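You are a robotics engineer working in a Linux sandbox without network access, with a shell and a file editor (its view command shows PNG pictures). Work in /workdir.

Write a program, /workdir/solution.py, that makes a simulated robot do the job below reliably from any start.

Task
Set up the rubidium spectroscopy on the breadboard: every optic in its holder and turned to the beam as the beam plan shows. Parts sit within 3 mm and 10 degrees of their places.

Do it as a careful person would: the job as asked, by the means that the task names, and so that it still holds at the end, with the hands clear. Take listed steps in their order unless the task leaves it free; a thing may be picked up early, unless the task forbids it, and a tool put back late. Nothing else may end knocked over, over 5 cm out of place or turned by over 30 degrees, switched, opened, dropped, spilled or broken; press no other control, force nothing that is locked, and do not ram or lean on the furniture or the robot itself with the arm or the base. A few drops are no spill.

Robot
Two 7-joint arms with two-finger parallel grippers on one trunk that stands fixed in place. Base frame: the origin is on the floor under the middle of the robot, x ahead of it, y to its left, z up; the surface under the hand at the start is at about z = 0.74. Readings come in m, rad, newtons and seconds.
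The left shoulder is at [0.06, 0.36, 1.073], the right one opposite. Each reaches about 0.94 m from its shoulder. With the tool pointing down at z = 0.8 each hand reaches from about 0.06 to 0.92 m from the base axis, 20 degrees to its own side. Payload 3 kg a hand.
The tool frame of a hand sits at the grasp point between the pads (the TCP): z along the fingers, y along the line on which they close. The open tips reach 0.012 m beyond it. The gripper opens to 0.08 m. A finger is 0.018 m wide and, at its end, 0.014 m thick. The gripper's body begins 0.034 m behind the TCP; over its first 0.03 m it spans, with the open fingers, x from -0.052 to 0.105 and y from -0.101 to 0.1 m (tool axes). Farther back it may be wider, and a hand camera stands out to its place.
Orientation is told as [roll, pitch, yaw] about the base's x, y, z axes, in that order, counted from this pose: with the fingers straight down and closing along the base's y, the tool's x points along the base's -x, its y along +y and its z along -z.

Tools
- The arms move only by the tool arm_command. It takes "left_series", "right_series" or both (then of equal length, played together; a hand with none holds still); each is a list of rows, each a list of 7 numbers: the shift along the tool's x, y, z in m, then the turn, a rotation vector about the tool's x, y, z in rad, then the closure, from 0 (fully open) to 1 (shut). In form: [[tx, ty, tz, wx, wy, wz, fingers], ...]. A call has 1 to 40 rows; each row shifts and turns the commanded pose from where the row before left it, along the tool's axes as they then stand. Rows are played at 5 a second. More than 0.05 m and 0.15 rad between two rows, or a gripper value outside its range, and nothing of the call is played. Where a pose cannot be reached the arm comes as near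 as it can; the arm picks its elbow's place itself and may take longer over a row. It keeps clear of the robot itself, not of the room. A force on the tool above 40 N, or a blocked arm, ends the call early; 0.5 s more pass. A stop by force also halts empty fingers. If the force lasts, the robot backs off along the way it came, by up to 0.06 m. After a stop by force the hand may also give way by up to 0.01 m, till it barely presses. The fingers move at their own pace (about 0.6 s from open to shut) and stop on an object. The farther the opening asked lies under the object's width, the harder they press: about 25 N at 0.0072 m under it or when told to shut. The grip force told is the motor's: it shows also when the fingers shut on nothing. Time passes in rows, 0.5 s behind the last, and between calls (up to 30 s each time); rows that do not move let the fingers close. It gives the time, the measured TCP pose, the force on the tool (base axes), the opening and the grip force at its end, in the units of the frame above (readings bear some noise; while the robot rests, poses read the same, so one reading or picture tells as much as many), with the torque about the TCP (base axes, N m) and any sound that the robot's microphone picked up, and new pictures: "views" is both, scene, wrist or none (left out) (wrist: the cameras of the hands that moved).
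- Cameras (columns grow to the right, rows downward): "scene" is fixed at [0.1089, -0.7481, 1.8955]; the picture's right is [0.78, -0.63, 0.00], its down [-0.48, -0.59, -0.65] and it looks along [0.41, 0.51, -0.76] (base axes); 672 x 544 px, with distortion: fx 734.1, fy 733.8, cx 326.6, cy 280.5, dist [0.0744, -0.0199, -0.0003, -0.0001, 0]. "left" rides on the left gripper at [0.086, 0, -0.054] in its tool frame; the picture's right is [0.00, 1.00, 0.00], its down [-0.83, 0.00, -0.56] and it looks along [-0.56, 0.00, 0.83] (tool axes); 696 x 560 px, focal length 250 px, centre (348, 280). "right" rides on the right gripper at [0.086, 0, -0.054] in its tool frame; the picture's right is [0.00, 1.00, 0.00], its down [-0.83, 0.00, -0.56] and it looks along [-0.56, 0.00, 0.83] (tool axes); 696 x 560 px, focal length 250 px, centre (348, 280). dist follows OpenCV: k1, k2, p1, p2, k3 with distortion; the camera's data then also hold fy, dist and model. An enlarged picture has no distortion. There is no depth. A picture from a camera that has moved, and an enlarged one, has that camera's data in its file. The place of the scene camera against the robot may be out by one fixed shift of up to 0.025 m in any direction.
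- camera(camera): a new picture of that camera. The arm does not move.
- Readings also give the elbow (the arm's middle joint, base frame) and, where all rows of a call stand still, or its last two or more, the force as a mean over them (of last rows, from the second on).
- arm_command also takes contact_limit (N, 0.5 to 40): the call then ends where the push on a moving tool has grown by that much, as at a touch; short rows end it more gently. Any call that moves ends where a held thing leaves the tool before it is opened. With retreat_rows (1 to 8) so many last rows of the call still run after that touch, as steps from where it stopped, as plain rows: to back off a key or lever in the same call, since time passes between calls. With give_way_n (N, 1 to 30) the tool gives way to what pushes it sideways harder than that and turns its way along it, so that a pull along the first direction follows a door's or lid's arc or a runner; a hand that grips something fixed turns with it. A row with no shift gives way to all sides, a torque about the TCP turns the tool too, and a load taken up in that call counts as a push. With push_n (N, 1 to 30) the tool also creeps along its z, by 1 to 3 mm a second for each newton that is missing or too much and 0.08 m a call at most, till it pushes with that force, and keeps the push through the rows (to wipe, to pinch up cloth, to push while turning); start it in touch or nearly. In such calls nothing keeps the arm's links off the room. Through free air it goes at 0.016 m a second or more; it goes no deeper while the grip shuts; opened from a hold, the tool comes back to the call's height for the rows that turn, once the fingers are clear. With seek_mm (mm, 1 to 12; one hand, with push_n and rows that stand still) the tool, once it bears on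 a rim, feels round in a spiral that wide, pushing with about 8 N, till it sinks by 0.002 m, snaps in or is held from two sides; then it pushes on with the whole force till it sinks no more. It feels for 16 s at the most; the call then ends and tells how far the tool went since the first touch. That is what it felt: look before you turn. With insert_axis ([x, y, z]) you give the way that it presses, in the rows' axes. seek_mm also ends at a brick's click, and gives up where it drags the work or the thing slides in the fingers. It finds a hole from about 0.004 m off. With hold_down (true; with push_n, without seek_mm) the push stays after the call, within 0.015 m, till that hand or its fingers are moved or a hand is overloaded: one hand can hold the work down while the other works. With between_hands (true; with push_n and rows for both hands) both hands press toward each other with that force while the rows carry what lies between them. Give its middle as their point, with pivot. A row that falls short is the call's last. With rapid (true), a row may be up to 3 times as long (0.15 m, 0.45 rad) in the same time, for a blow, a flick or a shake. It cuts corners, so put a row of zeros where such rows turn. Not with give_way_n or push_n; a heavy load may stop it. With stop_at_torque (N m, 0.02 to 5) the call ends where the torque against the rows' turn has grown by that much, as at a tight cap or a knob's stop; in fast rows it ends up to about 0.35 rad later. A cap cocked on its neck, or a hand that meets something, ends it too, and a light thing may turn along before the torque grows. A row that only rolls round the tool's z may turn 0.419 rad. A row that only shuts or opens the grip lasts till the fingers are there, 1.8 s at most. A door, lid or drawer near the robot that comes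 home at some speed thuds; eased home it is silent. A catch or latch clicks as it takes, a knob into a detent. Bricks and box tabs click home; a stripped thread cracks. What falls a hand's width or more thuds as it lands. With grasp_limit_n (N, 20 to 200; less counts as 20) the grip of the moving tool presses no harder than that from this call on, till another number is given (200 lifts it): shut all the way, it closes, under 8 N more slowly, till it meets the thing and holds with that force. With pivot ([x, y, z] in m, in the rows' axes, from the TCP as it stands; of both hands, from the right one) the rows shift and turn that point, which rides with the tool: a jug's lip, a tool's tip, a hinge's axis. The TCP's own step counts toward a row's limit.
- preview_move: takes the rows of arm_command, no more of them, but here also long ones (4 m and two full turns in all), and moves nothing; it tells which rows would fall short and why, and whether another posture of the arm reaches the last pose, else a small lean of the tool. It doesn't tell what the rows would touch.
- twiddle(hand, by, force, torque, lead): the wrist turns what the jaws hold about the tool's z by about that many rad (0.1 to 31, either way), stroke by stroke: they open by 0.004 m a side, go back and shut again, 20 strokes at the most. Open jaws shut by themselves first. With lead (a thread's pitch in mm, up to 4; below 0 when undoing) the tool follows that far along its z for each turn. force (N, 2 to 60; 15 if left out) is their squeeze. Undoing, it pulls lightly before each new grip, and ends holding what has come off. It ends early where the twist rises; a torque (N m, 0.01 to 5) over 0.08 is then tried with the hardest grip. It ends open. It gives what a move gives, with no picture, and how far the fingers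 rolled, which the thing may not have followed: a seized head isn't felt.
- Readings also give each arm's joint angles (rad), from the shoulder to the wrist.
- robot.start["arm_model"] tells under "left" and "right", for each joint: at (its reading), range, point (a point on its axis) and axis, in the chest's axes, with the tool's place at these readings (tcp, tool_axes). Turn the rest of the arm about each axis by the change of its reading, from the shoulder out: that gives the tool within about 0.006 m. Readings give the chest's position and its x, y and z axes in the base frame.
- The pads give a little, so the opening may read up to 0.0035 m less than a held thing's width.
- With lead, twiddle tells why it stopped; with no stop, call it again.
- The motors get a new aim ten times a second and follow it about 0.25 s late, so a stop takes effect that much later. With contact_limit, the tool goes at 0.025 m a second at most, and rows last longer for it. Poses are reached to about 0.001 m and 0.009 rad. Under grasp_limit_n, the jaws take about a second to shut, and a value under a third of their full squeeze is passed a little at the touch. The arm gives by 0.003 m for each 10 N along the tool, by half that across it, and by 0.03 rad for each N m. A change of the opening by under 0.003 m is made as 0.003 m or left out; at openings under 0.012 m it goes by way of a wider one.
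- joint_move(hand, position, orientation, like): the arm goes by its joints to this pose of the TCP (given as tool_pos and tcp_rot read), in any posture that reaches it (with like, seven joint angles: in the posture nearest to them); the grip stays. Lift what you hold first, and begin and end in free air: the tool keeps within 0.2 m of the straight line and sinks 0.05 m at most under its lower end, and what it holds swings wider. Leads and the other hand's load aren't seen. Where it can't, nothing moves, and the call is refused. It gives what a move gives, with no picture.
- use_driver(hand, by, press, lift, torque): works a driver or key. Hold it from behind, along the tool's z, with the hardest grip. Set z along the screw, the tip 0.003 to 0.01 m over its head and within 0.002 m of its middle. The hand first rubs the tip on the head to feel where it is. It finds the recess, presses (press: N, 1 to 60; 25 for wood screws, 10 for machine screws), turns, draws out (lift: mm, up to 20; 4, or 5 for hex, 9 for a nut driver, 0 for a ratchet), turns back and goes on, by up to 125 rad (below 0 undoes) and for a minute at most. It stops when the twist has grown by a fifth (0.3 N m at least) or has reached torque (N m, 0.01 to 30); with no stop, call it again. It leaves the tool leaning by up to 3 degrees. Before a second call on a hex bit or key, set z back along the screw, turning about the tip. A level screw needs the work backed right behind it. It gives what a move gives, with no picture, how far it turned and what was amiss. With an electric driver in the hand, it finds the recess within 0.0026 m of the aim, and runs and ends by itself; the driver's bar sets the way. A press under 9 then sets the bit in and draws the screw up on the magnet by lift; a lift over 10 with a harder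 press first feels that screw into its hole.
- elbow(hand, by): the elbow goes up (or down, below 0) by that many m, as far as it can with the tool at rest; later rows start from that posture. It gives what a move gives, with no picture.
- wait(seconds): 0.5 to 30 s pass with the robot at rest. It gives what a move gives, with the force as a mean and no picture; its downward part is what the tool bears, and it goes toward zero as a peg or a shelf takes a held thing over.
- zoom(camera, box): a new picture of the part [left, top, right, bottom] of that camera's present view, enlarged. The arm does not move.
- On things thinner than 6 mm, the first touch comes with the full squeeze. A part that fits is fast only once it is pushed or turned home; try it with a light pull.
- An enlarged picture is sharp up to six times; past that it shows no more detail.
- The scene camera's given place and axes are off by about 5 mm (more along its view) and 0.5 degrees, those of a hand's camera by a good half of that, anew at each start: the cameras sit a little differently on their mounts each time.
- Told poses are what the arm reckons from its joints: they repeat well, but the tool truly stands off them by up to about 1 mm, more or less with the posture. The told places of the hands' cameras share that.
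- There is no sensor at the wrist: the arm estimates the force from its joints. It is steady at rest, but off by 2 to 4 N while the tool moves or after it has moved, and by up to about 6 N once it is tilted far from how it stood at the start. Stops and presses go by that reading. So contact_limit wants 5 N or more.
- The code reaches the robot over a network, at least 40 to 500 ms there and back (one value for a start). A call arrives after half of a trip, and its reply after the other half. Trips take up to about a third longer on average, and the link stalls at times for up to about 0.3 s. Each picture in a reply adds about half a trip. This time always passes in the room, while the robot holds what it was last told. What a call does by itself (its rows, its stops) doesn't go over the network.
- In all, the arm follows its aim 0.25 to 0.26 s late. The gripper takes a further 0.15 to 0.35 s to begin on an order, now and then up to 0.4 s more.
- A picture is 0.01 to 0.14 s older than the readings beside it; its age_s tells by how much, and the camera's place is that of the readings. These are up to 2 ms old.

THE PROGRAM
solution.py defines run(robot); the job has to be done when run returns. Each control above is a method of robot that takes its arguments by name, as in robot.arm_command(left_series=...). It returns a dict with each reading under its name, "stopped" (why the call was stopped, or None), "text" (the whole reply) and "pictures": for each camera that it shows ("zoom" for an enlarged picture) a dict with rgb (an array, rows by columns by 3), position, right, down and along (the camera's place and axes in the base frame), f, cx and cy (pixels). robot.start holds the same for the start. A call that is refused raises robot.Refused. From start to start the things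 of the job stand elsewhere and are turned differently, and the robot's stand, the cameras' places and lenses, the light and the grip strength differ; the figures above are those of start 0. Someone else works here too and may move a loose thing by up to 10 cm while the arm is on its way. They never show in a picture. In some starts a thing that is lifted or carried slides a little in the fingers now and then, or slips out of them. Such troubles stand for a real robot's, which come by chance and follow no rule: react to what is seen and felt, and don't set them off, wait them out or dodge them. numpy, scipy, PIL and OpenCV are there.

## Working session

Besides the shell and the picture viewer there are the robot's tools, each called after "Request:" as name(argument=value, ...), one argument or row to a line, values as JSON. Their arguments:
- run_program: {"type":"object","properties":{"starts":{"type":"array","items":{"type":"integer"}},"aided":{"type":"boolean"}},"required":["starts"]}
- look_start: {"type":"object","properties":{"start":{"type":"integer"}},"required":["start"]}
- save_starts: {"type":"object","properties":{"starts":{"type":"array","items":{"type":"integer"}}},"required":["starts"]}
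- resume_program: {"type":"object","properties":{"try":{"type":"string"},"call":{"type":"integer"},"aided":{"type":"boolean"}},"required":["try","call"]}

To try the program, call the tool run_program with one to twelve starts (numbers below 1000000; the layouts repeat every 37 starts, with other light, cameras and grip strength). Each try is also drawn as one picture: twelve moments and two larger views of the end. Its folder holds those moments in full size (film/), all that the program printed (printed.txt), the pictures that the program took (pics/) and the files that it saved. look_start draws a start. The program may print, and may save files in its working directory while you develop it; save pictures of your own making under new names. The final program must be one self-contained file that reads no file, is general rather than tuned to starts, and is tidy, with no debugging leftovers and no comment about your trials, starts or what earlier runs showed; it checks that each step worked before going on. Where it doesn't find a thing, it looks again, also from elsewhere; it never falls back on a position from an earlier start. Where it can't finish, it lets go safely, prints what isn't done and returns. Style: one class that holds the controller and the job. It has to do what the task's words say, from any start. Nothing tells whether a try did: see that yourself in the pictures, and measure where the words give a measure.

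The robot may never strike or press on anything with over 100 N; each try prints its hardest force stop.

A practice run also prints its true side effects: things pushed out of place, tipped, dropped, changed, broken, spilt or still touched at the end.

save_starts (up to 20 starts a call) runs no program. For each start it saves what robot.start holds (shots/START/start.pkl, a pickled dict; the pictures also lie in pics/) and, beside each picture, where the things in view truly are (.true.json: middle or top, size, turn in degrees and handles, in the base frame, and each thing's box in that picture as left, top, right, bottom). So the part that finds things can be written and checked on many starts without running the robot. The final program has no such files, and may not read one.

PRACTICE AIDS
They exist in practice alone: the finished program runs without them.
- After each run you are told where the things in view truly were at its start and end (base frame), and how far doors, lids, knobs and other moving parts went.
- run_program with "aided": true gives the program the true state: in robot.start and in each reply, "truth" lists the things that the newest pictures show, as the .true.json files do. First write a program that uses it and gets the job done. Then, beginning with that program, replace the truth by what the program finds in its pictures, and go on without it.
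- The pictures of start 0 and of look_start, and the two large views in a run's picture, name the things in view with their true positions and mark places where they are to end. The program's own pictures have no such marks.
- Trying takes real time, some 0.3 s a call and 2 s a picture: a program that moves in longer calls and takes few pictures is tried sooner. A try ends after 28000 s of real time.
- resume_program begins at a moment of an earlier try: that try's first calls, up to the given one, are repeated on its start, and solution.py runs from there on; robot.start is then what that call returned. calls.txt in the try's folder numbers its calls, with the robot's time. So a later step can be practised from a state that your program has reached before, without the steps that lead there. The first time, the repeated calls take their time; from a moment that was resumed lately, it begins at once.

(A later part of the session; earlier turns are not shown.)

```bash
cd /workdir; cat src/c_vision.py
```

```text
# ---------------------------------------------------------------- pictures

def project(view, points):
    """Pixels and depths of base-frame points in a view."""
    local = (points - place(view.pose)) @ axes_of(view.pose)
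    depth = np.maximum(local[..., 2], 1e-3)
    return local[..., :2] / depth[..., None] * view.f + view.centre, depth


def sample(image, pixels, border=0.0):
    flat = pixels.reshape(-1, 2).astype(np.float32)
    grid = np.resize(flat, (len(flat) // 1024 + 1, 1024, 2))
    values = cv2.remap(image, grid, None, cv2.INTER_LINEAR, borderValue=(border,) * 4)
    return values.reshape(-1, *image.shape[2:])[:len(flat)].reshape(pixels.shape[:-1] + image.shape[2:])


def blur(image, sigma):
    return cv2.GaussianBlur(image, (0, 0), sigma)


def paint(canvas, view, pose, solids, value):
    """Draws solids into a canvas of the view's size."""
    for one in solids:
        pixels, depth = project(view, carry(pose, one.corners))
        if depth.min() < 0.01:
            pixels, depth = project(view, carry(pose, np.r_[one.corners, one.edges[:, :3], one.skin[:, :3]]))
        if (depth >= 0.01).sum() > 2:
            cv2.fillConvexPoly(canvas, cv2.convexHull(pixels[depth >= 0.01].round().astype(np.int32)), value)


def develop(picture, mount, blockers):
    """A view from a picture; blockers are the poses and solids of the hand that hides some of it."""
    left, _, right = np.linalg.svd(np.array([picture['right'], picture['down'], picture['along']]).T)
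    told = frame(picture['position'], left @ right)
    rgb = picture['rgb'].astype(np.float32)
    view = Record(told=told, pose=told @ mount, f=picture['f'], centre=np.array([picture['cx'], picture['cy']]) - 0.5,
                  log=blur(np.log(rgb + 14), 0.9), shade=None)
    covered = np.zeros(rgb.shape[:2], np.uint8)
    for pose, solids in blockers:
        paint(covered, view, pose, solids, 1)
    view.open = 1 - cv2.dilate(covered, np.ones((int(view.f / 20),) * 2, np.uint8))
    return view


def shades(view):
    red, green, blue = cv2.split(view.log)
    return np.dstack([(red + green + blue) / 3, red - green, blue - green])


def likeness(shade, tone):
    """How well each pixel agrees with a colour, from 0 to 1."""
    bright, *chroma = TONES[tone]
    strength = np.hypot(*chroma)
    way = np.array(chroma) / strength if strength > 0.25 else np.array([-0.5, 0.87])
    spreads = {'steel': 0.6, 'black': 0.35, 'grey': 0.3, 'silver': 0.35}.get(tone, 0.55), \
        0.11 + 0.2 * strength, 0.06 + 0.1 * strength
    basis = np.array([[1, 0, 0], [0, *way], [0, -way[1], way[0]]]) / np.array(spreads)[:, None]
    apart = cv2.transform(shade, np.c_[basis, -basis @ TONES[tone]])
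    if tone == 'black':
        apart[..., 0] = np.maximum(apart[..., 0], 0)
    return np.exp(-0.5 * cv2.transform(apart * apart, np.ones((1, 3))))


def explain(view, fixtures):
    """Works out a view's colours and where it shows nothing but the bare table, board, stands or cards."""
    floors = ('table', 'board', 'white', 'card')
    label = np.full(view.open.shape, len(floors) + 1, np.uint8)
    for thing in fixtures:
        plate, face = thing.body.solids[0], CARD_FACE
        if thing.body is not CARD:
            face = frame(Z * plate.corners[:, 2].max()) @ np.diag([1, 1, 0, 1])
        paint(label, view, thing.pose, [plate], 0)
        paint(label, view, thing.pose @ face, [plate], 1 + floors.index(plate.tone))
    for thing in fixtures:
        paint(label, view, thing.pose, thing.body.solids[1:], 0)
    view.clear = cv2.erode(view.open * (label > 0), np.ones((3, 3), np.uint8))
    label[label > len(floors)] = 0
    view.bare = cv2.erode(view.open * (label > 0), np.ones((3, 3), np.uint8))
    apart = shades(view) - np.array([(0, 0, 0)] + [TONES[floor] for floor in floors], np.float32)[label]
    seen = apart[::4, ::4][(view.bare * (label < 4))[::4, ::4] > 0]
    light = np.median(seen, 0) if len(seen) > 20 else np.median(apart[::4, ::4], (0, 1))
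    view.shade = shades(view) - light
    apart -= light
    small, local = apart[::4, ::4], np.zeros_like(apart[::4, ::4])
    for _ in range(3):
        weight = view.bare[::4, ::4] / (1 + (((small - local) / np.float32([0.25, 0.06, 0.07])) ** 2).sum(2)) ** 2
        for floor in range(1, len(floors) + 1):
            own = (label[::4, ::4] == floor)
            share = (weight * own).astype(np.float32)
            sigma = view.f / 50
            local[own] = (blur(small * share[..., None], sigma) / (blur(share, sigma) + 0.003)[..., None])[own]
    apart -= np.repeat(np.repeat(local, 4, 0), 4, 1)[:len(label), :label.shape[1]]
    apart /= np.float32([0.28, 0.06, 0.07])
    view.plain = np.exp(-0.5 * cv2.transform(apart * apart, np.ones((1, 3))))


def evidence(view, kind, others):
    """Maps of how far each pixel speaks for each of an optic's colours, with the other optics masked out."""
    clear = view.clear.copy()
    for other in others:
        paint(clear, view, other.pose, other.body.solids, 0)
    clear = cv2.erode(clear, np.ones((2, 2), np.uint8)).astype(np.float32)
    bare, maps = clear * view.bare, []
    for tone in palette(kind):
        like, vivid = likeness(view.shade, tone), np.hypot(*TONES[tone][1:]) > 0.3 and tone != 'brass'
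        maps.append(bare * (like - view.plain - 0.05 * float(vivid)) / (like + view.plain + 0.1))
    return Record(pose=view.pose, f=view.f, centre=view.centre, log=view.log, open=view.open, clear=clear, bare=bare,
                  maps=np.array(maps))


def shows(view, point, margin=0.015):
    """Is a point in the picture, with some room round it, and not behind the hand?"""
    across = axes_of(view.pose).T[:2]
    pixels, depth = project(view, point + margin * np.r_[[[0, 0, 0]], across, -across])
    return depth[0] > 0.03 and sample(view.open, pixels).sum() >= 4


def best_views(views, point, most=6):
    near = [view for view in views if shows(view, point)]
    return sorted(near, key=lambda view: length(place(view.pose) - point) / view.f)[:most]


# ---------------------------------------------------------------- matching models to pictures

SIGHTS = unit(np.array([[np.cos(2.4 * k), np.sin(2.4 * k), np.tan(np.arcsin((k + 0.5) / 100 - 1))]
                        for k in range(200)]))


def palette(kind):
    return sorted(set(SHAPES[kind].tones) - {'glass'})


@lru_cache(None)
def aspects(kind):
    """An optic's visible skin and outline as seen along each of SIGHTS."""
    body, table = SHAPES[kind], []
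    skin, owner = (rows[body.tones[body.skin_owner] != 'glass'] for rows in (body.skin, body.skin_owner))
    for sight in SIGHTS:
        eye = body.centre + 0.25 * sight
        area = skin[:, 6] * np.maximum((skin[:, 3:6] * unit(eye - skin[:, :3])).sum(1), 0)
        front = area > 0
        area[front] *= ~hidden(body, skin[front, :3], owner[front], eye)
        spots = evenly(area, 60)
        points, across, rim = outline(body, eye, 200)
        edges = evenly(rim + 0.3, 60)
        table.append((skin[spots, :3], np.searchsorted(palette(kind), body.tones[owner[spots]]), area.sum(),
                      points[edges], across[edges]))
    spots, tones, area, points, across = map(np.array, zip(*table))
    return Record(spots=spots, tones=tones, area=area / area.mean(), points=points, across=across)


@lru_cache(None)
def resting_ways(kind):
    """The poses, other than upright, in which an optic can lie on a flat top, with its head over the origin."""
    body = SHAPES[kind]
    hull = ConvexHull(body.corners)
    gaps = -(hull.equations[:, :3] @ body.centre + hull.equations[:, 3])
    feet = body.centre + hull.equations[:, :3] * gaps[:, None]
    stable = np.flatnonzero((feet @ hull.equations[:, :3].T + hull.equations[:, 3]).max(1) < 1e-5)
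    downs, ways = [] if kind == 'cell' else [-Z], []
    for face in stable[np.argsort(gaps[stable])]:
        down = hull.equations[face, :3]
        twins = [down, down * (-1, -1, 1)] if kind in TWO_WAYS else [down]
        if all(twin @ other < 0.97 for twin in twins for other in downs):
            downs.append(down)
            ways.append(frame(Z * (gaps[face] - down @ (body.head - body.centre)), swing(down, -Z)) @ frame(-body.head))
    return np.array(ways[:1 if kind == 'cell' else 7])


def rate(kind, poses, clues, reach, excuse=0.7):
    """How well an optic in each pose agrees with the pictures' colours and edges; what can't be seen is excused."""
    seen, total, weight = aspects(kind), np.zeros(len(poses)), 0.0
    for clue in clues:
        eye = carry(inverse(poses), place(clue.pose)) - SHAPES[kind].centre
        sight = (eye @ SIGHTS.T).argmax(1)
        size = np.array(clue.open.shape[::-1])
        pixels = project(clue, carry(poses, seen.spots[sight]))[0].round().astype(int).clip(0, size - 1)
        column, row = np.moveaxis(pixels, -1, 0)
        inside = (row > 0) & (column > 0) & (row < size[1] - 1) & (column < size[0] - 1)
        colour = (clue.maps[seen.tones[sight], row, column] * inside).mean(1) * np.sqrt(seen.area[sight])
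        inner, outer = (project(clue, carry(poses, seen.points[sight] + side * reach * seen.across[sight]))[0]
                        for side in (-1, 1))
        step = ((sample(clue.log, inner) - sample(clue.log, outer)) ** 2).sum(2)
        clear = sample(clue.clear, inner) * sample(clue.open, outer)
        edge = (clear * (step / (step + 0.08) - 0.3)).mean(1) / 0.7
        unseen = 1 - (clear + clue.bare[row, column] * inside).mean(1) / 2
        sharpness = min(clue.f / length(eye).mean(), 1500.0)
        total = total + sharpness * (colour + edge) / 2
        weight = weight + sharpness * (1 - excuse * unseen)
    return total / (weight + 500)


def edges_near(view, pixels, normals, spread):
    """How far the picture's edges lie from the pixels along their normals, and how sure that is."""
    reach = int(np.ceil(2.5 * np.median(spread))) + 2
    steps = np.arange(-reach, reach + 1.0)
    profile = sample(view.log, pixels[:, None] + normals[:, None] * steps[:, None], np.nan)
    slope = np.nan_to_num(length(profile[:, 2:] - profile[:, :-2]))
    before, here, after = slope[:, :-2], slope[:, 1:-1], slope[:, 2:]
    peak = (here > before) & (here >= after)
    at = steps[2:-2] + peak * 0.5 * (before - after) / np.minimum(before - 2 * here + after, -1e-6)
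    weight = peak * here ** 2 / (here ** 2 + 0.15 ** 2) * np.exp(-0.5 * (at / spread[:, None]) ** 2)
    total = weight.sum(1)
    return (weight * at).sum(1) / (total + 1e-9), total / (total + 0.3) * sample(view.open, pixels)


def refine(body, pose, views, slack, scales=(2, 2, 1.2, 1.2, 0.7, 0.7, 0.4, 0.4), axes=np.eye(3)):
    """Pulls a body's outline onto the edges in the views. Slack: how far it may shift and turn along the axes."""
    change, pivot, fitted, support = np.zeros(6), carry(pose, body.centre), pose, 0.0
    spring = np.kron(np.eye(2), axes) / np.array(slack)
    for scale in scales:
        stiffness = spring @ spring.T
        pull, trust = -stiffness @ change, []
        for view in views:
            points, across, rim = outline(body, carry(inverse(fitted), place(view.pose)))
            if not len(points):
                continue
            points, across = carry(fitted, points), across @ axes_of(fitted).T
            pixels, depth = project(view, points)
            stride = (project(view, points + across * 1e-4)[0] - pixels) / 1e-4
            offset, sure = edges_near(view, pixels, unit(stride), np.clip(scale * MM * view.f / depth, 0.8, 25))
            sure *= depth > 0.02
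            trust.append(sure[sample(view.open, pixels) > 0])
            lever = np.c_[across, np.cross(points - pivot - change[:3], across)]
            weight = sure * np.where(rim, 0.2, 0.1) / (scale * MM + depth / view.f) ** 2
            stiffness += lever.T @ (lever * weight[:, None])
            pull += lever.T @ (weight * offset / np.maximum(length(stride), 1))
        change += 1.3 * np.linalg.solve(stiffness, pull)
        fitted, trust = nudged(pose, change, pivot), np.concatenate([[0.0], *trust])
        support = trust.mean()
    return fitted, support


def grid_over(xs, ys, z):
    return np.stack(np.broadcast_arrays(xs[:, None], ys, z), -1)


def top_view(views, images, points, least=0.5):
    """The mean of the views' images at the given points."""
    total = count = 0.0
    for view, image in zip(views, images):
        pixels = project(view, points)[0]
        seen = sample(view.open, pixels)
        total, count = total + sample(image, pixels) * seen, count + seen
    return (total / (count + least)).astype(np.float32)


def best_match(picture, points, stencil, turns):
    """The place and turn at which a stencil (x, y and weight of each of its points) best matches a top view."""
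    cell, found = length(points[1, 0] - points[0, 0]), []
    half = int(length(stencil[:, :2]).max() / cell) + 1
    for degrees in turns:
        kernel = np.zeros((2 * half + 1,) * 2, np.float32)
        cells = (stencil[:, :2] @ about(Z, degrees)[:2, :2].T / cell).round().astype(int) + half
        np.add.at(kernel, tuple(cells.T), stencil[:, 2] / np.abs(stencil[:, 2]).sum())
        match = cv2.filter2D(picture, -1, kernel, borderType=cv2.BORDER_CONSTANT)
        found.append((match.max(), degrees, np.unravel_index(match.argmax(), match.shape)))
    score, degrees, index = max(found)
    return frame(points[index], about(Z, degrees)), score


def find_board(views):
    """The board's pose, from the red beam lines drawn on it."""
    points = grid_over(np.arange(0.25, 1.1, 0.002), np.arange(-0.6, 0.6, 0.002), BOARD_TOP)
    redness = [np.clip(view.log[..., 0] - view.log[..., 1:].max(2), 0, 0.4) for view in views]
    red = top_view(views, redness, points)
    lines = np.concatenate([np.linspace(a, b, int(length(np.subtract(a, b)))) for a, b in BEAM_LINES]) * MM
    return best_match(blur(red, 1.5) - blur(red, 5), points, np.c_[lines, np.ones(len(lines))], range(-20, 21))


def find_holes(view, board, reach):
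    """The board's threaded holes that a view shows clearly, with their pixels; reach is in millimetres."""
    pixels, depth = project(view, carry(board, HOLES))
    steep = np.abs(unit(carry(board, HOLES) - place(view.pose))[:, 2])
    clear = (sample(cv2.erode(view.open, np.ones((31, 31), np.uint8), borderValue=0), pixels) > 0)
    half, inner = 2 * reach + 16, 2 * reach
    steps = np.arange(-half, half + 1) * MM / 2
    circle = length(np.moveaxis(np.mgrid[-15:16, -15:16], 0, -1)).round() == 14
    grey, found = view.log.mean(2), []
    for hole in HOLES[clear & (view.f / depth * steep > 500)]:
        patch = sample(grey, project(view, carry(board, hole + grid_over(steps, steps, 0.0)))[0])
        dark = blur(patch, 6) - blur(patch, 2.4)
        i, j = np.add(np.unravel_index(dark[16:-16, 16:-16].argmax(), (2 * inner + 1,) * 2), 16)
        if max(abs(i - half), abs(j - half)) < inner and dark[i, j] > 0.08 \
                and patch[i - 15:i + 16, j - 15:j + 16][circle].std() < 0.11:
            fine = [0.5 * (a - c) / (a - 2 * b + c) for a, b, c in (dark[i - 1:i + 2, j], dark[i, j - 1:j + 2])]
            spot = hole + np.r_[np.add(fine, (i, j)) - half, 0] * MM / 2
            found.append([*hole, *project(view, carry(board, spot))[0]])
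    return np.array(found).reshape(-1, 5)


def calibrate(views, board):
    """Corrects the board's pose and the cameras' mounts until the holes agree in all views."""
    def unpack(values):
        mounts = {side: frame(six[:3], turn(six[3:])) for side, six in ((1, values[:6]), (-1, values[6:12]))}
        for view in views:
            view.pose = view.told @ mounts[view.side]
        return board @ frame([*values[12:14], 0], turn(Z * values[14])), mounts

    def misses(values):
        pose, rows = unpack(values)[0], []
        for view, holes in sightings:
            pixels, depth = project(view, carry(pose, holes[:, :3]))
            rows.append(((pixels - holes[:, 3:]) * depth[:, None] / view.f / MM).ravel())
        return np.concatenate(rows + [values[:12] / 0.008])

    values = np.zeros(15)
    for reach in (11, 7, 4):
        pose = unpack(values)[0]
        sightings = [(view, find_holes(view, pose, reach)) for view in views]
        values = least_squares(misses, values, loss='soft_l1', f_scale=0.3, x_scale=0.001).x
    agreeing = (length(misses(values)[:-12].reshape(-1, 2)) < 1).sum()
    return *unpack(values), agreeing


def outline_stencil(inside, outside):
    """A stencil that is positive in one rectangle and negative in the rest of another (x0, x1, y0, y1)."""
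    x, y = np.mgrid[outside[0]:outside[1]:0.002, outside[2]:outside[3]:0.002].reshape(2, -1)
    within = (x > inside[0]) & (x < inside[1]) & (y > inside[2]) & (y < inside[3])
    return np.c_[x, y, np.where(within, 1 / within.sum(), -1 / (~within).sum())]


def find_furniture(views, board):
    """The stands beside the board and the cards behind it."""
    table = Record(body=TABLE, pose=board)
    for view in views:
        explain(view, [table, Record(body=BOARD, pose=board)])
    whiteness = [np.clip((view.shade[..., 1] + 0.16) / 0.1, 0, 1) * np.clip(view.shade[..., 0] / 0.4 + 1, 0, 1)
                 for view in views]
    found = []
    for side in (1, -1):
        searches = ((STANDS[side], 0.011, (-0.3, 0.25), (0.23, 0.6), (-0.145, 0.145, -0.066, 0.066),
                     (-0.16, 0.16, -0.081, 0.081), range(-40, 41, 2)),
                    (CARD, 0.0, (0.14, 0.5), (-0.1, 0.6), (0, 0.03, -0.21, 0.21),
                     (-0.02, 0.03, -0.23, 0.23), range(-20, 21, 2)))
        for body, height, xs, ys, inside, outside, turns in searches:
            points = place(board) * (1, 1, 0) + grid_over(np.arange(*xs, 0.003), np.sort(side * np.arange(*ys, 0.003)),
                                                          TABLE_TOP + height)
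            pose, score = best_match(top_view(views, whiteness, points, 0.01), points,
                                     outline_stencil(inside, outside), turns)
            pose, _ = refine(body, frame(-Z * height) @ pose, views, (0.02, 0.02, 1e-4, 1e-3, 1e-3, 0.1),
                             (4, 4, 3, 3, 2, 2, 1, 1))
            found.append(Record(body=body, pose=pose, side=side, score=score))
    return found


def top_under(things, points, first_only=False):
    """The height of the highest solid under each point; with first_only, of the plates alone."""
    heights = np.full(len(points), TABLE_TOP)
    for thing in things:
        local = carry(inverse(thing.pose), points)
        for one in thing.body.solids[:1 if first_only else None]:
            low, high = one.corners.min(0), one.corners.max(0)
            over = ((local[:, :2] > low[:2]) & (local[:, :2] < high[:2])).all(1)
            heights[over] = np.maximum(heights[over], thing.pose[2, 3] + high[2])
    return heights


def peaks(score, count):
    found = np.argwhere((score == maximum_filter(score, 7)) & (score > 0.04))
    return found[np.argsort(-score[tuple(found.T)])[:count]]


def hot_spots(kind, clues, xs, ys, count, cards):
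    """The places before the cards where the pictures show most of an optic's head, or of a colourless one's post."""
    tone = 'steel' if kind == 'iris' else SHAPES[kind].tones[0]
    images = [blur(np.maximum(clue.maps[palette(kind).index(tone)], 0), clue.f / 70) for clue in clues]
    levels = np.arange(0.752, 0.815, 0.012)
    volume = np.array([top_view(clues, images, grid_over(xs, ys, z), 1.0) * (above(cards, grid_over(xs, ys, z)) > 0)
                       for z in levels])
    spots = [(xs[i], ys[j], levels[volume[:, i, j].argmax()]) for i, j in peaks(volume.max(0), count)]
    if kind == 'iris':
        spots += [(xs[i], ys[j], 0.8) for i, j in peaks(np.sort(volume, 0)[1:4].mean(0), count)]
    return np.array(spots).reshape(-1, 3)


def improve(kind, pose, clues, spread, reach):
    """A random search for a better pose near the given one."""
    random, spread = np.random.default_rng(0), np.array(spread)
    for shrink in (1, 0.8, 0.6, 0.4):
        changes = random.normal(size=(120, 6)) * spread * shrink
        pivot = carry(pose, SHAPES[kind].centre)
        scores = rate(kind, nudged(pose, changes, pivot), clues, reach)
        pose = nudged(pose, changes[np.argsort(-scores)[:6]].mean(0), pivot)
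    return pose


def unrolled(kind, pose):
    """The pose itself; for the cell, whose roll means nothing, the pose with its z on top."""
    if kind != 'cell':
        return pose
    side = unit(np.cross(Z, pose[:3, 0]))
    return frame(place(pose), np.c_[pose[:3, 0], side, np.cross(pose[:3, 0], side)])


def rolled(kind, pose, degrees):
    """An optic turned about the axis of its head."""
    return pose @ frame(SHAPES[kind].head, about(Y, degrees)) @ frame(-SHAPES[kind].head)


def line_contrast(pose, clues):
    """How clearly the views show the dark line across the top of the cube in a pose."""
    strip = grid_over(np.arange(-12, 12.1), np.arange(-5, 5.1, 0.5), 66.6) @ about(Z, -45) * MM
    total = 0.0
    for clue in clues:
        pixels = project(clue, carry(pose, strip))[0]
        profile = sample(clue.open, pixels).min(1) @ sample(clue.log, pixels).mean(2) / len(strip)
        total += (np.minimum(profile[:-12], profile[12:]) - profile[6:-6]).max()
    return total


def settle(kind, pose, clues, loyalty=0.0):
    """The best fit near a pose, as a sighting with its score and the share of its outline that edges support.

    The post of a lying optic is sought all round its head; loyalty is a bonus for the side that the pose gives.
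    """
    upright = kind != 'cell' and pose[2, 2] > 0.995
    slack = (0.005, 0.005, 0.001, 0.01, 0.01, 0.3) if upright else (0.005, 0.005, 0.005, 0.2, 0.2, 0.3)
    pose, support = refine(SHAPES[kind], pose, clues, slack)
    if kind != 'cell' and not upright:
        rolls = np.arange(-180, 180, 3 if kind in ROUND_HEADS else 90)
        poses = rolled(kind, pose, rolls)
        scores = rate(kind, poses, clues, 0.0013, 0) + loyalty * np.exp(-(rolls / 20) ** 2)
        pose, support = refine(SHAPES[kind], poses[scores.argmax()], clues, slack)
    quarter = pose @ frame(axes=about(Z, 90))
    if kind == 'cube' and line_contrast(quarter, clues) > line_contrast(pose, clues) + 0.2:
        pose, support = refine(SHAPES[kind], quarter, clues, slack)
    pose = unrolled(kind, pose)
    return Record(kind=kind, body=SHAPES[kind], pose=pose, support=support,
                  score=rate(kind, pose[None], clues, 0.0013)[0])


def resolve(kind, pose, clues):
    """The best fit near a pose or near one that looks much the same: back to front, or with the post elsewhere."""
    best = settle(kind, pose, clues, 0.04)
    poses = [] if kind in TWO_WAYS else [best.pose @ frame(axes=about(Z, 180))]
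    if kind == 'cell' or pose[2, 2] < 0.99:
        poses.append(improve(kind, best.pose, clues, (0.004, 0.004, 0.004, 0.15, 0.15, 0.15), 0.002))
    if kind not in ('cell', *ROUND_HEADS) and pose[2, 2] < 0.99:
        poses += list(rolled(kind, pose, [90, 180, 270]))
    for other in (settle(kind, one, clues, 0.04) for one in poses):
        if other.score + other.support > best.score + best.support + 0.04:
            best = other
    return best


def misfit(body, pose, things, seats):
    """How much speaks against a pose outside any seat: the body is sunk in other things, or it rests on nothing."""
    if pose[2, 2] > 0.99 and any(length(place(seat.pose) - place(pose)) < 0.003 for seat in seats):
        return 0.0
    points = carry(pose, body.skin[::2, :3])
    inside = points[:, 2] < TABLE_TOP - 0.003
    for thing in things:
        if length(carry(thing.pose, thing.body.centre) - carry(pose, body.centre)) < body.radius + thing.body.radius:
            local, planes = carry(inverse(thing.pose), points).T, thing.body.planes
            inside |= ((planes[..., :3] @ local + planes[..., 3:]).max(1) < -0.002).any(0)
    return 2 * inside.mean() + 15 * max((points[:, 2] - top_under(things, points)).min(), 0)


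def usual_poses(kind, plates, seats, spot, steps):
    """Groups of poses of an optic with its head near a spot, standing, seated or lying, each with its spread."""
    body, groups = SHAPES[kind], []
    points = spot + grid_over(steps, steps, 0.0).reshape(-1, 3)
    points[:, 2] = top_under(plates, points, True)
    turns = frame(axes=about(Z, np.arange(0, 360, 20)))
    for height in np.unique(points[:, 2].round(4)):
        level = frame(np.c_[points[:, :2], np.full(len(points), height)])
        if kind != 'cell' and spot[2] > 0.77:
            groups.append((level[:, None] @ turns @ frame(-body.head * (1, 1, 0)), (0.002, 0.002, 0, 0, 0, 0.15)))
    for seat in seats:
        near = length((place(seat.pose) - spot)[:2]) < 0.015 + length(body.head[:2])
        if near and (seat.kind == 'cell') == (kind == 'cell'):
            groups.append((seat.pose @ turns, (0.0005, 0.0005, 0, 0, 0, 0.15)))
    if spot[2] < 0.795:
        groups += [(frame(points[::2])[:, None] @ turns @ way, (0.003, 0.003, 0.003, 0.12, 0.12, 0.15))
                   for way in resting_ways(kind)]
    return groups


def odd_poses(kind, spot, steps):
    """Poses of an optic that has fallen and leans on something, with its head near a spot."""
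    turns = frame(axes=Rotation.random(400, random_state=0).as_matrix()) @ frame(-SHAPES[kind].head)
    return [(frame(spot + shift) @ turns, (0.003, 0.003, 0.003, 0.18, 0.18, 0.18))
            for shift in product(0.7 * steps[::2], repeat=3)]


def guesses_among(kind, groups, clues):
    """The likeliest pose of each group, and the likeliest that is turned otherwise."""
    found = []
    for poses, spread in groups:
        poses = poses.reshape(-1, 4, 4)
        scores = rate(kind, poses, clues, 0.003)
        apart = length(turn_of(axes_of(poses) @ axes_of(poses[scores.argmax()]).T)) > 1
        found += [Record(score=scores[index], pose=poses[index], spread=spread)
                  for index in (scores.argmax(), np.where(apart, scores, -1).argmax())]
    return found


def best_sighting(kind, spots, clues, things, seats, poses_at):
    """The best fit that can be had from the poses near any of the spots; its pose is None if there is none."""
    body, best, steps = SHAPES[kind], Record(score=0.1, pose=None), np.arange(-8, 9, 4) * MM
    for tries in (8, 4):
        guesses = [guess for spot in spots if best_views(clues, spot)
                   for guess in guesses_among(kind, poses_at(spot, steps), best_views(clues, spot, 5))]
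        guesses.sort(key=lambda guess: -guess.score)
        for guess in guesses[:tries]:
            near = best_views(clues, carry(guess.pose, body.head))
            if guess.score > 0.5 * guesses[0].score and near:
                sighting = settle(kind, improve(kind, guess.pose, near, guess.spread, 0.002), near)
                sighting.score -= misfit(body, sighting.pose, things, seats)
                best = max(best, sighting, key=lambda one: one.score)
        if best.pose is None:
            break
        spots, steps = [carry(best.pose, body.head)], steps / 2
    return best


def search(kind, spots, clues, fixtures, others, seats, strict):
    """The best sighting of an optic near any of the spots, or None; unless strict, also a faint or a leaning one."""
    plates, things = [thing for thing in fixtures if thing.body is not CARD], [*fixtures, *others]
    best = best_sighting(kind, spots, clues, things, seats, partial(usual_poses, kind, plates, seats))
    faint = best.score < 0.33
    if (not strict) if faint else best.pose[2, 2] < 0.99:
        spots = spots[:4] if faint else [carry(best.pose, best.body.head)]
        odd = best_sighting(kind, spots, clues, things, seats, partial(odd_poses, kind))
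        if odd.score > max(best.score + 0.03, 0.25):
            return odd
    return best if best.score > (0.33 if strict else 0.2) else None
```

```bash
cd /workdir; cat src/d_grasp.py
```

```text
# ---------------------------------------------------------------- the hand, its grips and the arm

SIDES = {1: 'left', -1: 'right'}
DOWN = np.diag([-1.0, 1.0, -1.0])
FULL_GAP = 0.08
FULL_STRETCH = 0.717
CLEAR_HEIGHT = 0.865
CAMERA = frame((0.086, 0, -0.054), np.array([Y, unit(np.array([-0.83, 0, -0.56])), unit(np.array([-0.56, 0, 0.83]))]).T)

# The hand in the tool's frame, in millimetres; the fingers are shut.
FINGERS = {side: [box((0, side * 7.25, 3), (18, 14.5, 18), 'hand'),
                  solid([(x, side * y, z) for x in (-10.5, 10.5)
                         for y, z in ((1, -6), (15.5, -6), (27, -24), (27, -34), (6, -34))], 'hand')] for side in SIDES}
PALM = box((0, 0, -42), (48, 208, 16), 'hand')
HAND = [box((0, 0, -98), (50, 212, 132), 'hand'), box((-40, 0, -61), (30, 38, 46), 'hand'),
        solid([(x, y, z) for y in (-21, 21) for x, z in ((93, -41), (114, -71), (68, -57), (90, -88))], 'hand'),
        box((52, 0, -84), (56, 24, 34), 'hand'), rod((0, 0, -160), Z, 96, 90, 'hand', 12)]
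WRIST_RIM = about(Z, np.arange(0, 360, 30)) @ (0.15, 0, -0.207)


def block_grips(middle, size, dislikes):
    """The grips across a block, along those of its axes for which a dislike is given."""
    return [(middle, (np.array(size) / 2 - 1) * (1 - axis), axis, size @ axis, SQUARE, dislike)
            for axis, dislike in zip((X, Y, Z), dislikes)]


# Grips: the middle and half size of the patch that the pads may touch, the closing axis, the width, the turns that
# the grip allows, and how little it is liked.
SQUARE, ROUND_X, ROUND_Y = np.eye(3)[None], about(X, np.arange(-60, 61, 15)), about(Y, np.arange(-60, 61, 15))
ASKEW = (about(Z, [-30, -20, -10, 0, 10, 20, 30])[:, None] @ about(X, [0, 5, 10])).reshape(-1, 3, 3)
BY_POST = ((0, 0, 21), (0, 0, 16), X, 12.6, about(Z, np.arange(-90, 90, 15)), 2.5)
RING_GRIPS = (((0, 0, 57), (0, 6, 0), X, 37.5, ROUND_Y, 0), ((0, 0, 71), (9, 0, 3), Y, 12, SQUARE, 1), BY_POST)
GRIPS = {
    'iris': RING_GRIPS, 'blue waveplate': RING_GRIPS, 'yellow waveplate': RING_GRIPS, 'lens': RING_GRIPS,
    'mirror': (*block_grips((0, 3.9, 57), (38, 10, 38), (0, 99, 0.8)),
               ((0, -0.3, 57), (17, 0, 17), Y, 18.5, SQUARE, 2), BY_POST),
    'collimator': (*block_grips((0, 0, 55), (30, 14, 34), (0, 1.2, 1.2)),
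                   ((0, -18, 57), (0, 9, 0), X, 16, ROUND_Y, 1.2), ((0, -5, 57), (3, 0, 3), Y, 45.6, SQUARE, 1.2),
                   BY_POST),
    'dump': (((0, 2, 57.3), (0, 12, 0), X, 23, ROUND_Y, 0), ((0, 2, 57.3), (7, 0, 7), Y, 28, SQUARE, 0.8), BY_POST),
    'cube': (*block_grips((0, 0, 42), (34, 34, 8), (0, 0)), *block_grips((0, 0, 57), (20, 20, 20), (1.8, 1.8)),
             BY_POST),
    'filter': (*block_grips((0, 0, 56), (36, 10, 36), (0, 1.4, 0.8)), BY_POST),
    'photodiode': (*block_grips((0, 4, 58.3), (32, 24, 40.6), (0, 0.8, 1.5)), BY_POST),
    'cell': (((0, 0, 0), (33, 0, 0), Y, 25, ROUND_X, 0), ((0, 0, 0), (0, 8, 8), X, 69, SQUARE, 1.6),
             ((0, 0, 0), (0, 7, 4), X, 70.5, ASKEW, 3.6)),
}
# Where the middle of the patch may lie in the tool's frame (x, z); the room beside each open finger, with its cost.
PAD_SPOTS = np.array([(side * x, 0, z) for x in (0, 3, 5, 7, 9, 12, 15, 19, 23, 27, 31)
                      for side in (1, -1)[:1 + bool(x)] for z in (-3, 0, 3, 6, 8, 10, 12, 14, 17, 20, 23, 26)], float)
FINGER_ROOMS = ((7.5, 0), (4, 0.4), (13, 0.3))


@lru_cache(None)
def approaches(kind):
    """All directions from which the hand can grip an optic, each with the tool's pose in the optic's frame."""
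    found = []
    for middle, half, closing, width, turns, dislike in GRIPS[kind]:
        ahead = np.roll(closing, 1)
        plain = np.array([np.c_[np.cross(way * closing, ahead), way * closing, ahead] for way in (1, -1)])
        for axes in (turns[:, None, None] @ about(closing, np.arange(0, 360, 15))[:, None] @ plain).reshape(-1, 3, 3):
            found.append(Record(pose=frame(np.array(middle) * MM, axes), half=half, width=width * MM, dislike=dislike,
                                holds=None))
    return found


def with_holds(approach, body):
    """Lists the tool's poses, the openings and their costs for an approach: the less the pads touch, the dearer."""
    if approach.holds is None:
        axes = axes_of(approach.pose)
        patch = np.array(list(product(*(np.arange(0.5 - half, half) if half else [0] for half in approach.half))))
        x, _, z = np.moveaxis(patch @ axes + PAD_SPOTS[:, None], -1, 0)
        touch = np.clip(np.minimum(9 - np.abs(x), np.minimum(12 - z, z + 6)) / 4, 0, 1).sum(1)
        touch **= 1 / np.count_nonzero(approach.half)
        skin = carry(inverse(approach.pose), np.r_[body.skin[:, :3], body.edges[:, :3]])
        x, _, z = np.moveaxis(skin[np.abs(skin[:, 1]) > approach.width / 2 + 0.0022] / MM + PAD_SPOTS[:, None], -1, 0)
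        fine = (touch > 4) & ~((np.abs(x) < 12) & (z < 13.5)).any(1)
        costs = approach.dislike + 0.12 * np.maximum(11 - touch, 0) + 0.025 * length(PAD_SPOTS - (0, 0, 3))
        rooms = np.array([room for room in FINGER_ROOMS if approach.width + 2 * room[0] * MM <= FULL_GAP])
        approach.holds = np.repeat(approach.pose @ frame(-PAD_SPOTS[fine] * MM), len(rooms), 0)
        approach.gaps = np.tile(approach.width + 2 * rooms[:, 0] * MM, fine.sum())
        approach.costs = (costs[fine, None] + rooms[:, 1]).ravel()
    return approach


def lattice(one, spacing):
    """Points spread over the surface of a solid."""
    low, high = one.corners.min(0), one.corners.max(0)
    steps = [np.linspace(a, b, int(np.ceil((b - a) / spacing)) + 1) for a, b in zip(low, high)]
    points = np.stack(np.meshgrid(*steps), -1).reshape(-1, 3)
    depth = (points @ one.planes[:, :3].T + one.planes[:, 3]).max(1)
    outermost = points[(depth < 1e-6) & (depth > -0.7 * spacing)]
    return np.r_[one.corners, one.edges[::round(spacing / 0.003), :3], outermost]


@lru_cache(None)
def hand_points():
    """Points on the hand, each with the side of the finger that it moves with (0 for none), in batches."""
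    groups = [(lattice(one, 0.005), side) for side in SIDES for one in FINGERS[side]]
    groups += [(lattice(one, 0.009), 0) for one in HAND]
    points = np.concatenate([np.c_[group, np.tile((1, side), (len(group), 1))] for group, side in groups])
    order = np.argsort(-points[:, 2] + 0.03 * np.random.default_rng(0).normal(size=len(points)))
    return [batch.T.astype(np.float32) for batch in np.split(points[order], [60, 200, 600, 1400])]


MAP_CORNER, MAP_SIZE = (0.1, -0.95), (1200, 1900)


def tops_of(thing, extra):
    """The heights of a thing's solids on the millimetre map, grown by a margin for safety."""
    patches, inward = [], inverse(thing.pose)
    for one in thing.body.solids:
        margin = extra + (0.009 if thing.body is CARD else 0.0023)
        corners = carry(thing.pose, one.corners)[:, :2] - MAP_CORNER
        low = np.clip((corners.min(0) - margin) / MM, 0, MAP_SIZE).astype(int)
        high = np.clip((corners.max(0) + margin) / MM + 1, 0, MAP_SIZE).astype(int)
        x, y = (MAP_CORNER[k] + (np.arange(low[k], high[k]) + 0.5) * MM for k in (0, 1))
        a, b, c, d = (one.planes @ inward).T[:, :, None, None]
        c = np.where(np.abs(c) < 1e-6, 1e-6, c)
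        level = (margin * (1 - 0.5 * np.abs(c)) - a * x[:, None] - b * y - d) / c
        top, bottom = np.where(c > 0, level, np.inf).min(0), np.where(c < 0, level, -np.inf).max(0)
        patches.append((np.s_[low[0]:high[0], low[1]:high[1]], np.where(top > bottom, top, 0).astype(np.float32)))
    return patches


def relief(things, extra=0.0, floor=TABLE_TOP + MM):
    """A map of the highest point over each square millimetre of the bench."""
    heights = np.full(MAP_SIZE, floor + extra / 2, np.float32)
    for thing in things:
        known = thing.__dict__.setdefault('tops', {})
        if extra not in known or known[extra][0] is not thing.pose:
            known[extra] = thing.pose, tops_of(thing, extra)
        for cells, top in known[extra][1]:
            np.maximum(heights[cells], top, out=heights[cells])
    return heights


def above(heights, points):
    """How far each point is above a relief."""
    row, column = (((points[..., k] - MAP_CORNER[k]) / MM).astype(np.int32) for k in (0, 1))
    return points[..., 2] - heights.take(row * MAP_SIZE[1] + column, mode='clip')


def hand_clear(heights, tools, gaps):
    """For each pose of the tool: can the hand come straight down to it?"""
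    clear = np.ones(len(tools), bool)
    spread = np.reshape(gaps, (-1, 1)) / 2 * tools[:, :3, 1]
    moves = np.concatenate([tools[:, :3], spread[..., None]], 2).astype(np.float32)
    for batch in hand_points():
        if clear.any():
            clear[clear] = above(heights, np.swapaxes(moves[clear] @ batch, 1, 2)).min(1) > 0
    return clear


def headroom(heights, tools, gap, load):
    """For each pose of the tool: how far are the hand and the points of its load above the relief?"""
    hand = np.concatenate(hand_points(), 1).T[::2]
    points = np.r_[hand[:, :3] + hand[:, 4:] * Y * gap / 2, load]
    rooms = [above(heights, carry(tool, points)).min() for tool in tools.reshape(-1, 4, 4)]
    return np.reshape(rooms, tools.shape[:-2])


def hand_costs(reliefs, pose, way, chosen=np.s_[:]):
    """What each hold on an optic in a pose costs: nothing, a little if there is little room, or infinity.

    The reliefs are those for the open fingers, for the shut fingers, and one with room to spare.
    """
    tools, gaps = pose @ way.holds[chosen], way.gaps[chosen]
    costs = np.zeros(len(tools))
    for heights, openings, fine in zip(reliefs, (gaps, 0 * gaps + way.width, gaps), (np.inf, np.inf, 0.6)):
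        left = np.flatnonzero(np.isfinite(costs))
        costs[left[~hand_clear(heights, tools[left], openings[left])]] += fine
    return costs


def best_hold(reliefs, pose, way, costs, bar):
    """The cheapest hold, and its cost, when the room for the hand is added to the costs; it has to beat the bar."""
    best, order = (bar, 0), np.argsort(costs)
    for chosen in np.split(order, [3]):
        chosen = chosen[costs[chosen] < best[0]]
        if len(chosen):
            best = min(best, *zip(costs[chosen] + hand_costs(reliefs, pose, way, chosen), chosen))
    return best


def lean_of(tools):
    """The angle between the tool and straight down."""
    return np.arccos(np.clip(-tools[..., 2, 2], -1, 1))


def bearing(arm, tools):
    """Poses as position, lean vector and yaw; the yaw is counted so that the last joint stays in its range."""
    lean = unit(np.cross(-Z, tools[..., :3, 2])) * lean_of(tools)[..., None]
    level = turn(-lean) @ axes_of(tools) @ DOWN
    out = place(tools) - arm.shoulder
    middle = np.arctan2(out[..., 1], out[..., 0]) - arm.side * np.pi / 4
    yaw = middle + (np.arctan2(level[..., 1, 0], level[..., 0, 0]) - middle + np.pi) % (2 * np.pi) - np.pi
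    return np.concatenate([place(tools), lean, yaw[..., None]], -1)


def tool_at(bearings):
    return frame(bearings[..., :3], turn(bearings[..., 3:6]) @ turn(bearings[..., 6:] * Z) @ DOWN)


def stretch(arm, tools):
    """Roughly how far the wrist is from the shoulder."""
    out = place(tools) - 0.207 * tools[..., :3, 2] - arm.shoulder
    along = (out * tools[..., :3, 2]).sum(-1)
    return np.hypot(np.sqrt(np.maximum((out ** 2).sum(-1) - along ** 2, 0)) - 0.088, along)


def chain(arm, joints):
    """The joints' points and axes and the tool's pose, for rows of joint angles."""
    pose, points, axes = np.tile(arm.chest, (len(joints), 1, 1)), [], []
    for point, axis, angles in zip(arm.points, arm.axes, (joints - arm.at).T):
        points.append(carry(pose, point))
        axes.append(axes_of(pose) @ axis)
        pose = pose @ frame(point, turn(angles[:, None] * axis)) @ frame(-point)
    return np.stack(points, 1), np.stack(axes, 1), pose @ arm.tool_at_start


def postures(arm, tools, joints):
    """The joint angles to which the arm comes from the given ones for each pose of the tool, and which get there."""
    joints = np.tile(joints, (len(tools), 1))
    start, goal = bearing(arm, chain(arm, joints[:1])[2]), bearing(arm, tools)
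    damping = np.diag([3e-4, 3e-4, 3e-3, 3e-4, 3e-4, 3e-4, 3e-4])
    for share in np.minimum(np.arange(1, 15) / 7, 1):
        aim = tool_at(start + (goal - start) * share)
        points, axes, tool = chain(arm, joints)
        miss = np.c_[place(aim) - place(tool), 0.15 * np.cross(axes_of(tool), axes_of(aim), axis=1).sum(2)]
        lever = np.concatenate([np.cross(axes, place(tool)[:, None] - points), 0.3 * axes], 2)
        step = np.linalg.solve(lever @ np.swapaxes(lever, 1, 2) + damping, lever @ miss[..., None])[..., 0]
        joints = np.clip(joints + step.clip(-0.5, 0.5), *arm.limits.T)
    return joints, length(miss) < 0.0015


def wrist_clear(arm, joints, heights):
    """For each posture: are the wrist and the forearm, which runs on the wrist's inner side, above the relief?"""
    points, axes, tool = chain(arm, joints)
    wrist, elbow, inward = points[:, 5], points[:, 3], -arm.side * axes[:, 5]
    balls = [place(tool) - 0.24 * tool[:, :3, 2]]
    balls += [wrist + (elbow - wrist) * share + inward * aside
              for share, aside in product((0, 0.2, 0.4, 0.6), (-0.015, 0.035, 0.085))]
    steps = np.arange(-0.05, 0.051, 0.01)
    ball = grid_over(steps, steps, 0.0).reshape(-1, 3)
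    ball = ball[length(ball) < 0.057]
    ball[:, 2] = -np.sqrt(0.061 ** 2 - (ball ** 2).sum(1))
    return above(heights, np.stack(balls, 1)[:, :, None] + ball).min((1, 2)) > 0


def strain(arm, tools, heights):
    """How awkward each pose of the tool is for the arm; infinite if out of reach or if the arm would touch."""
    joints, reached = postures(arm, tools, arm.at)
    spare = np.minimum(joints - arm.limits[:, 0], arm.limits[:, 1] - joints).min(1)
    far = np.maximum(stretch(arm, tools) - 0.64, 0) / (FULL_STRETCH - 0.64)
    fine = reached & (spare > 0.08) & (far < 1) & wrist_clear(arm, joints, heights)
    return np.where(fine, far ** 2 + 2 * np.maximum(0.35 - spare, 0), np.inf)
```

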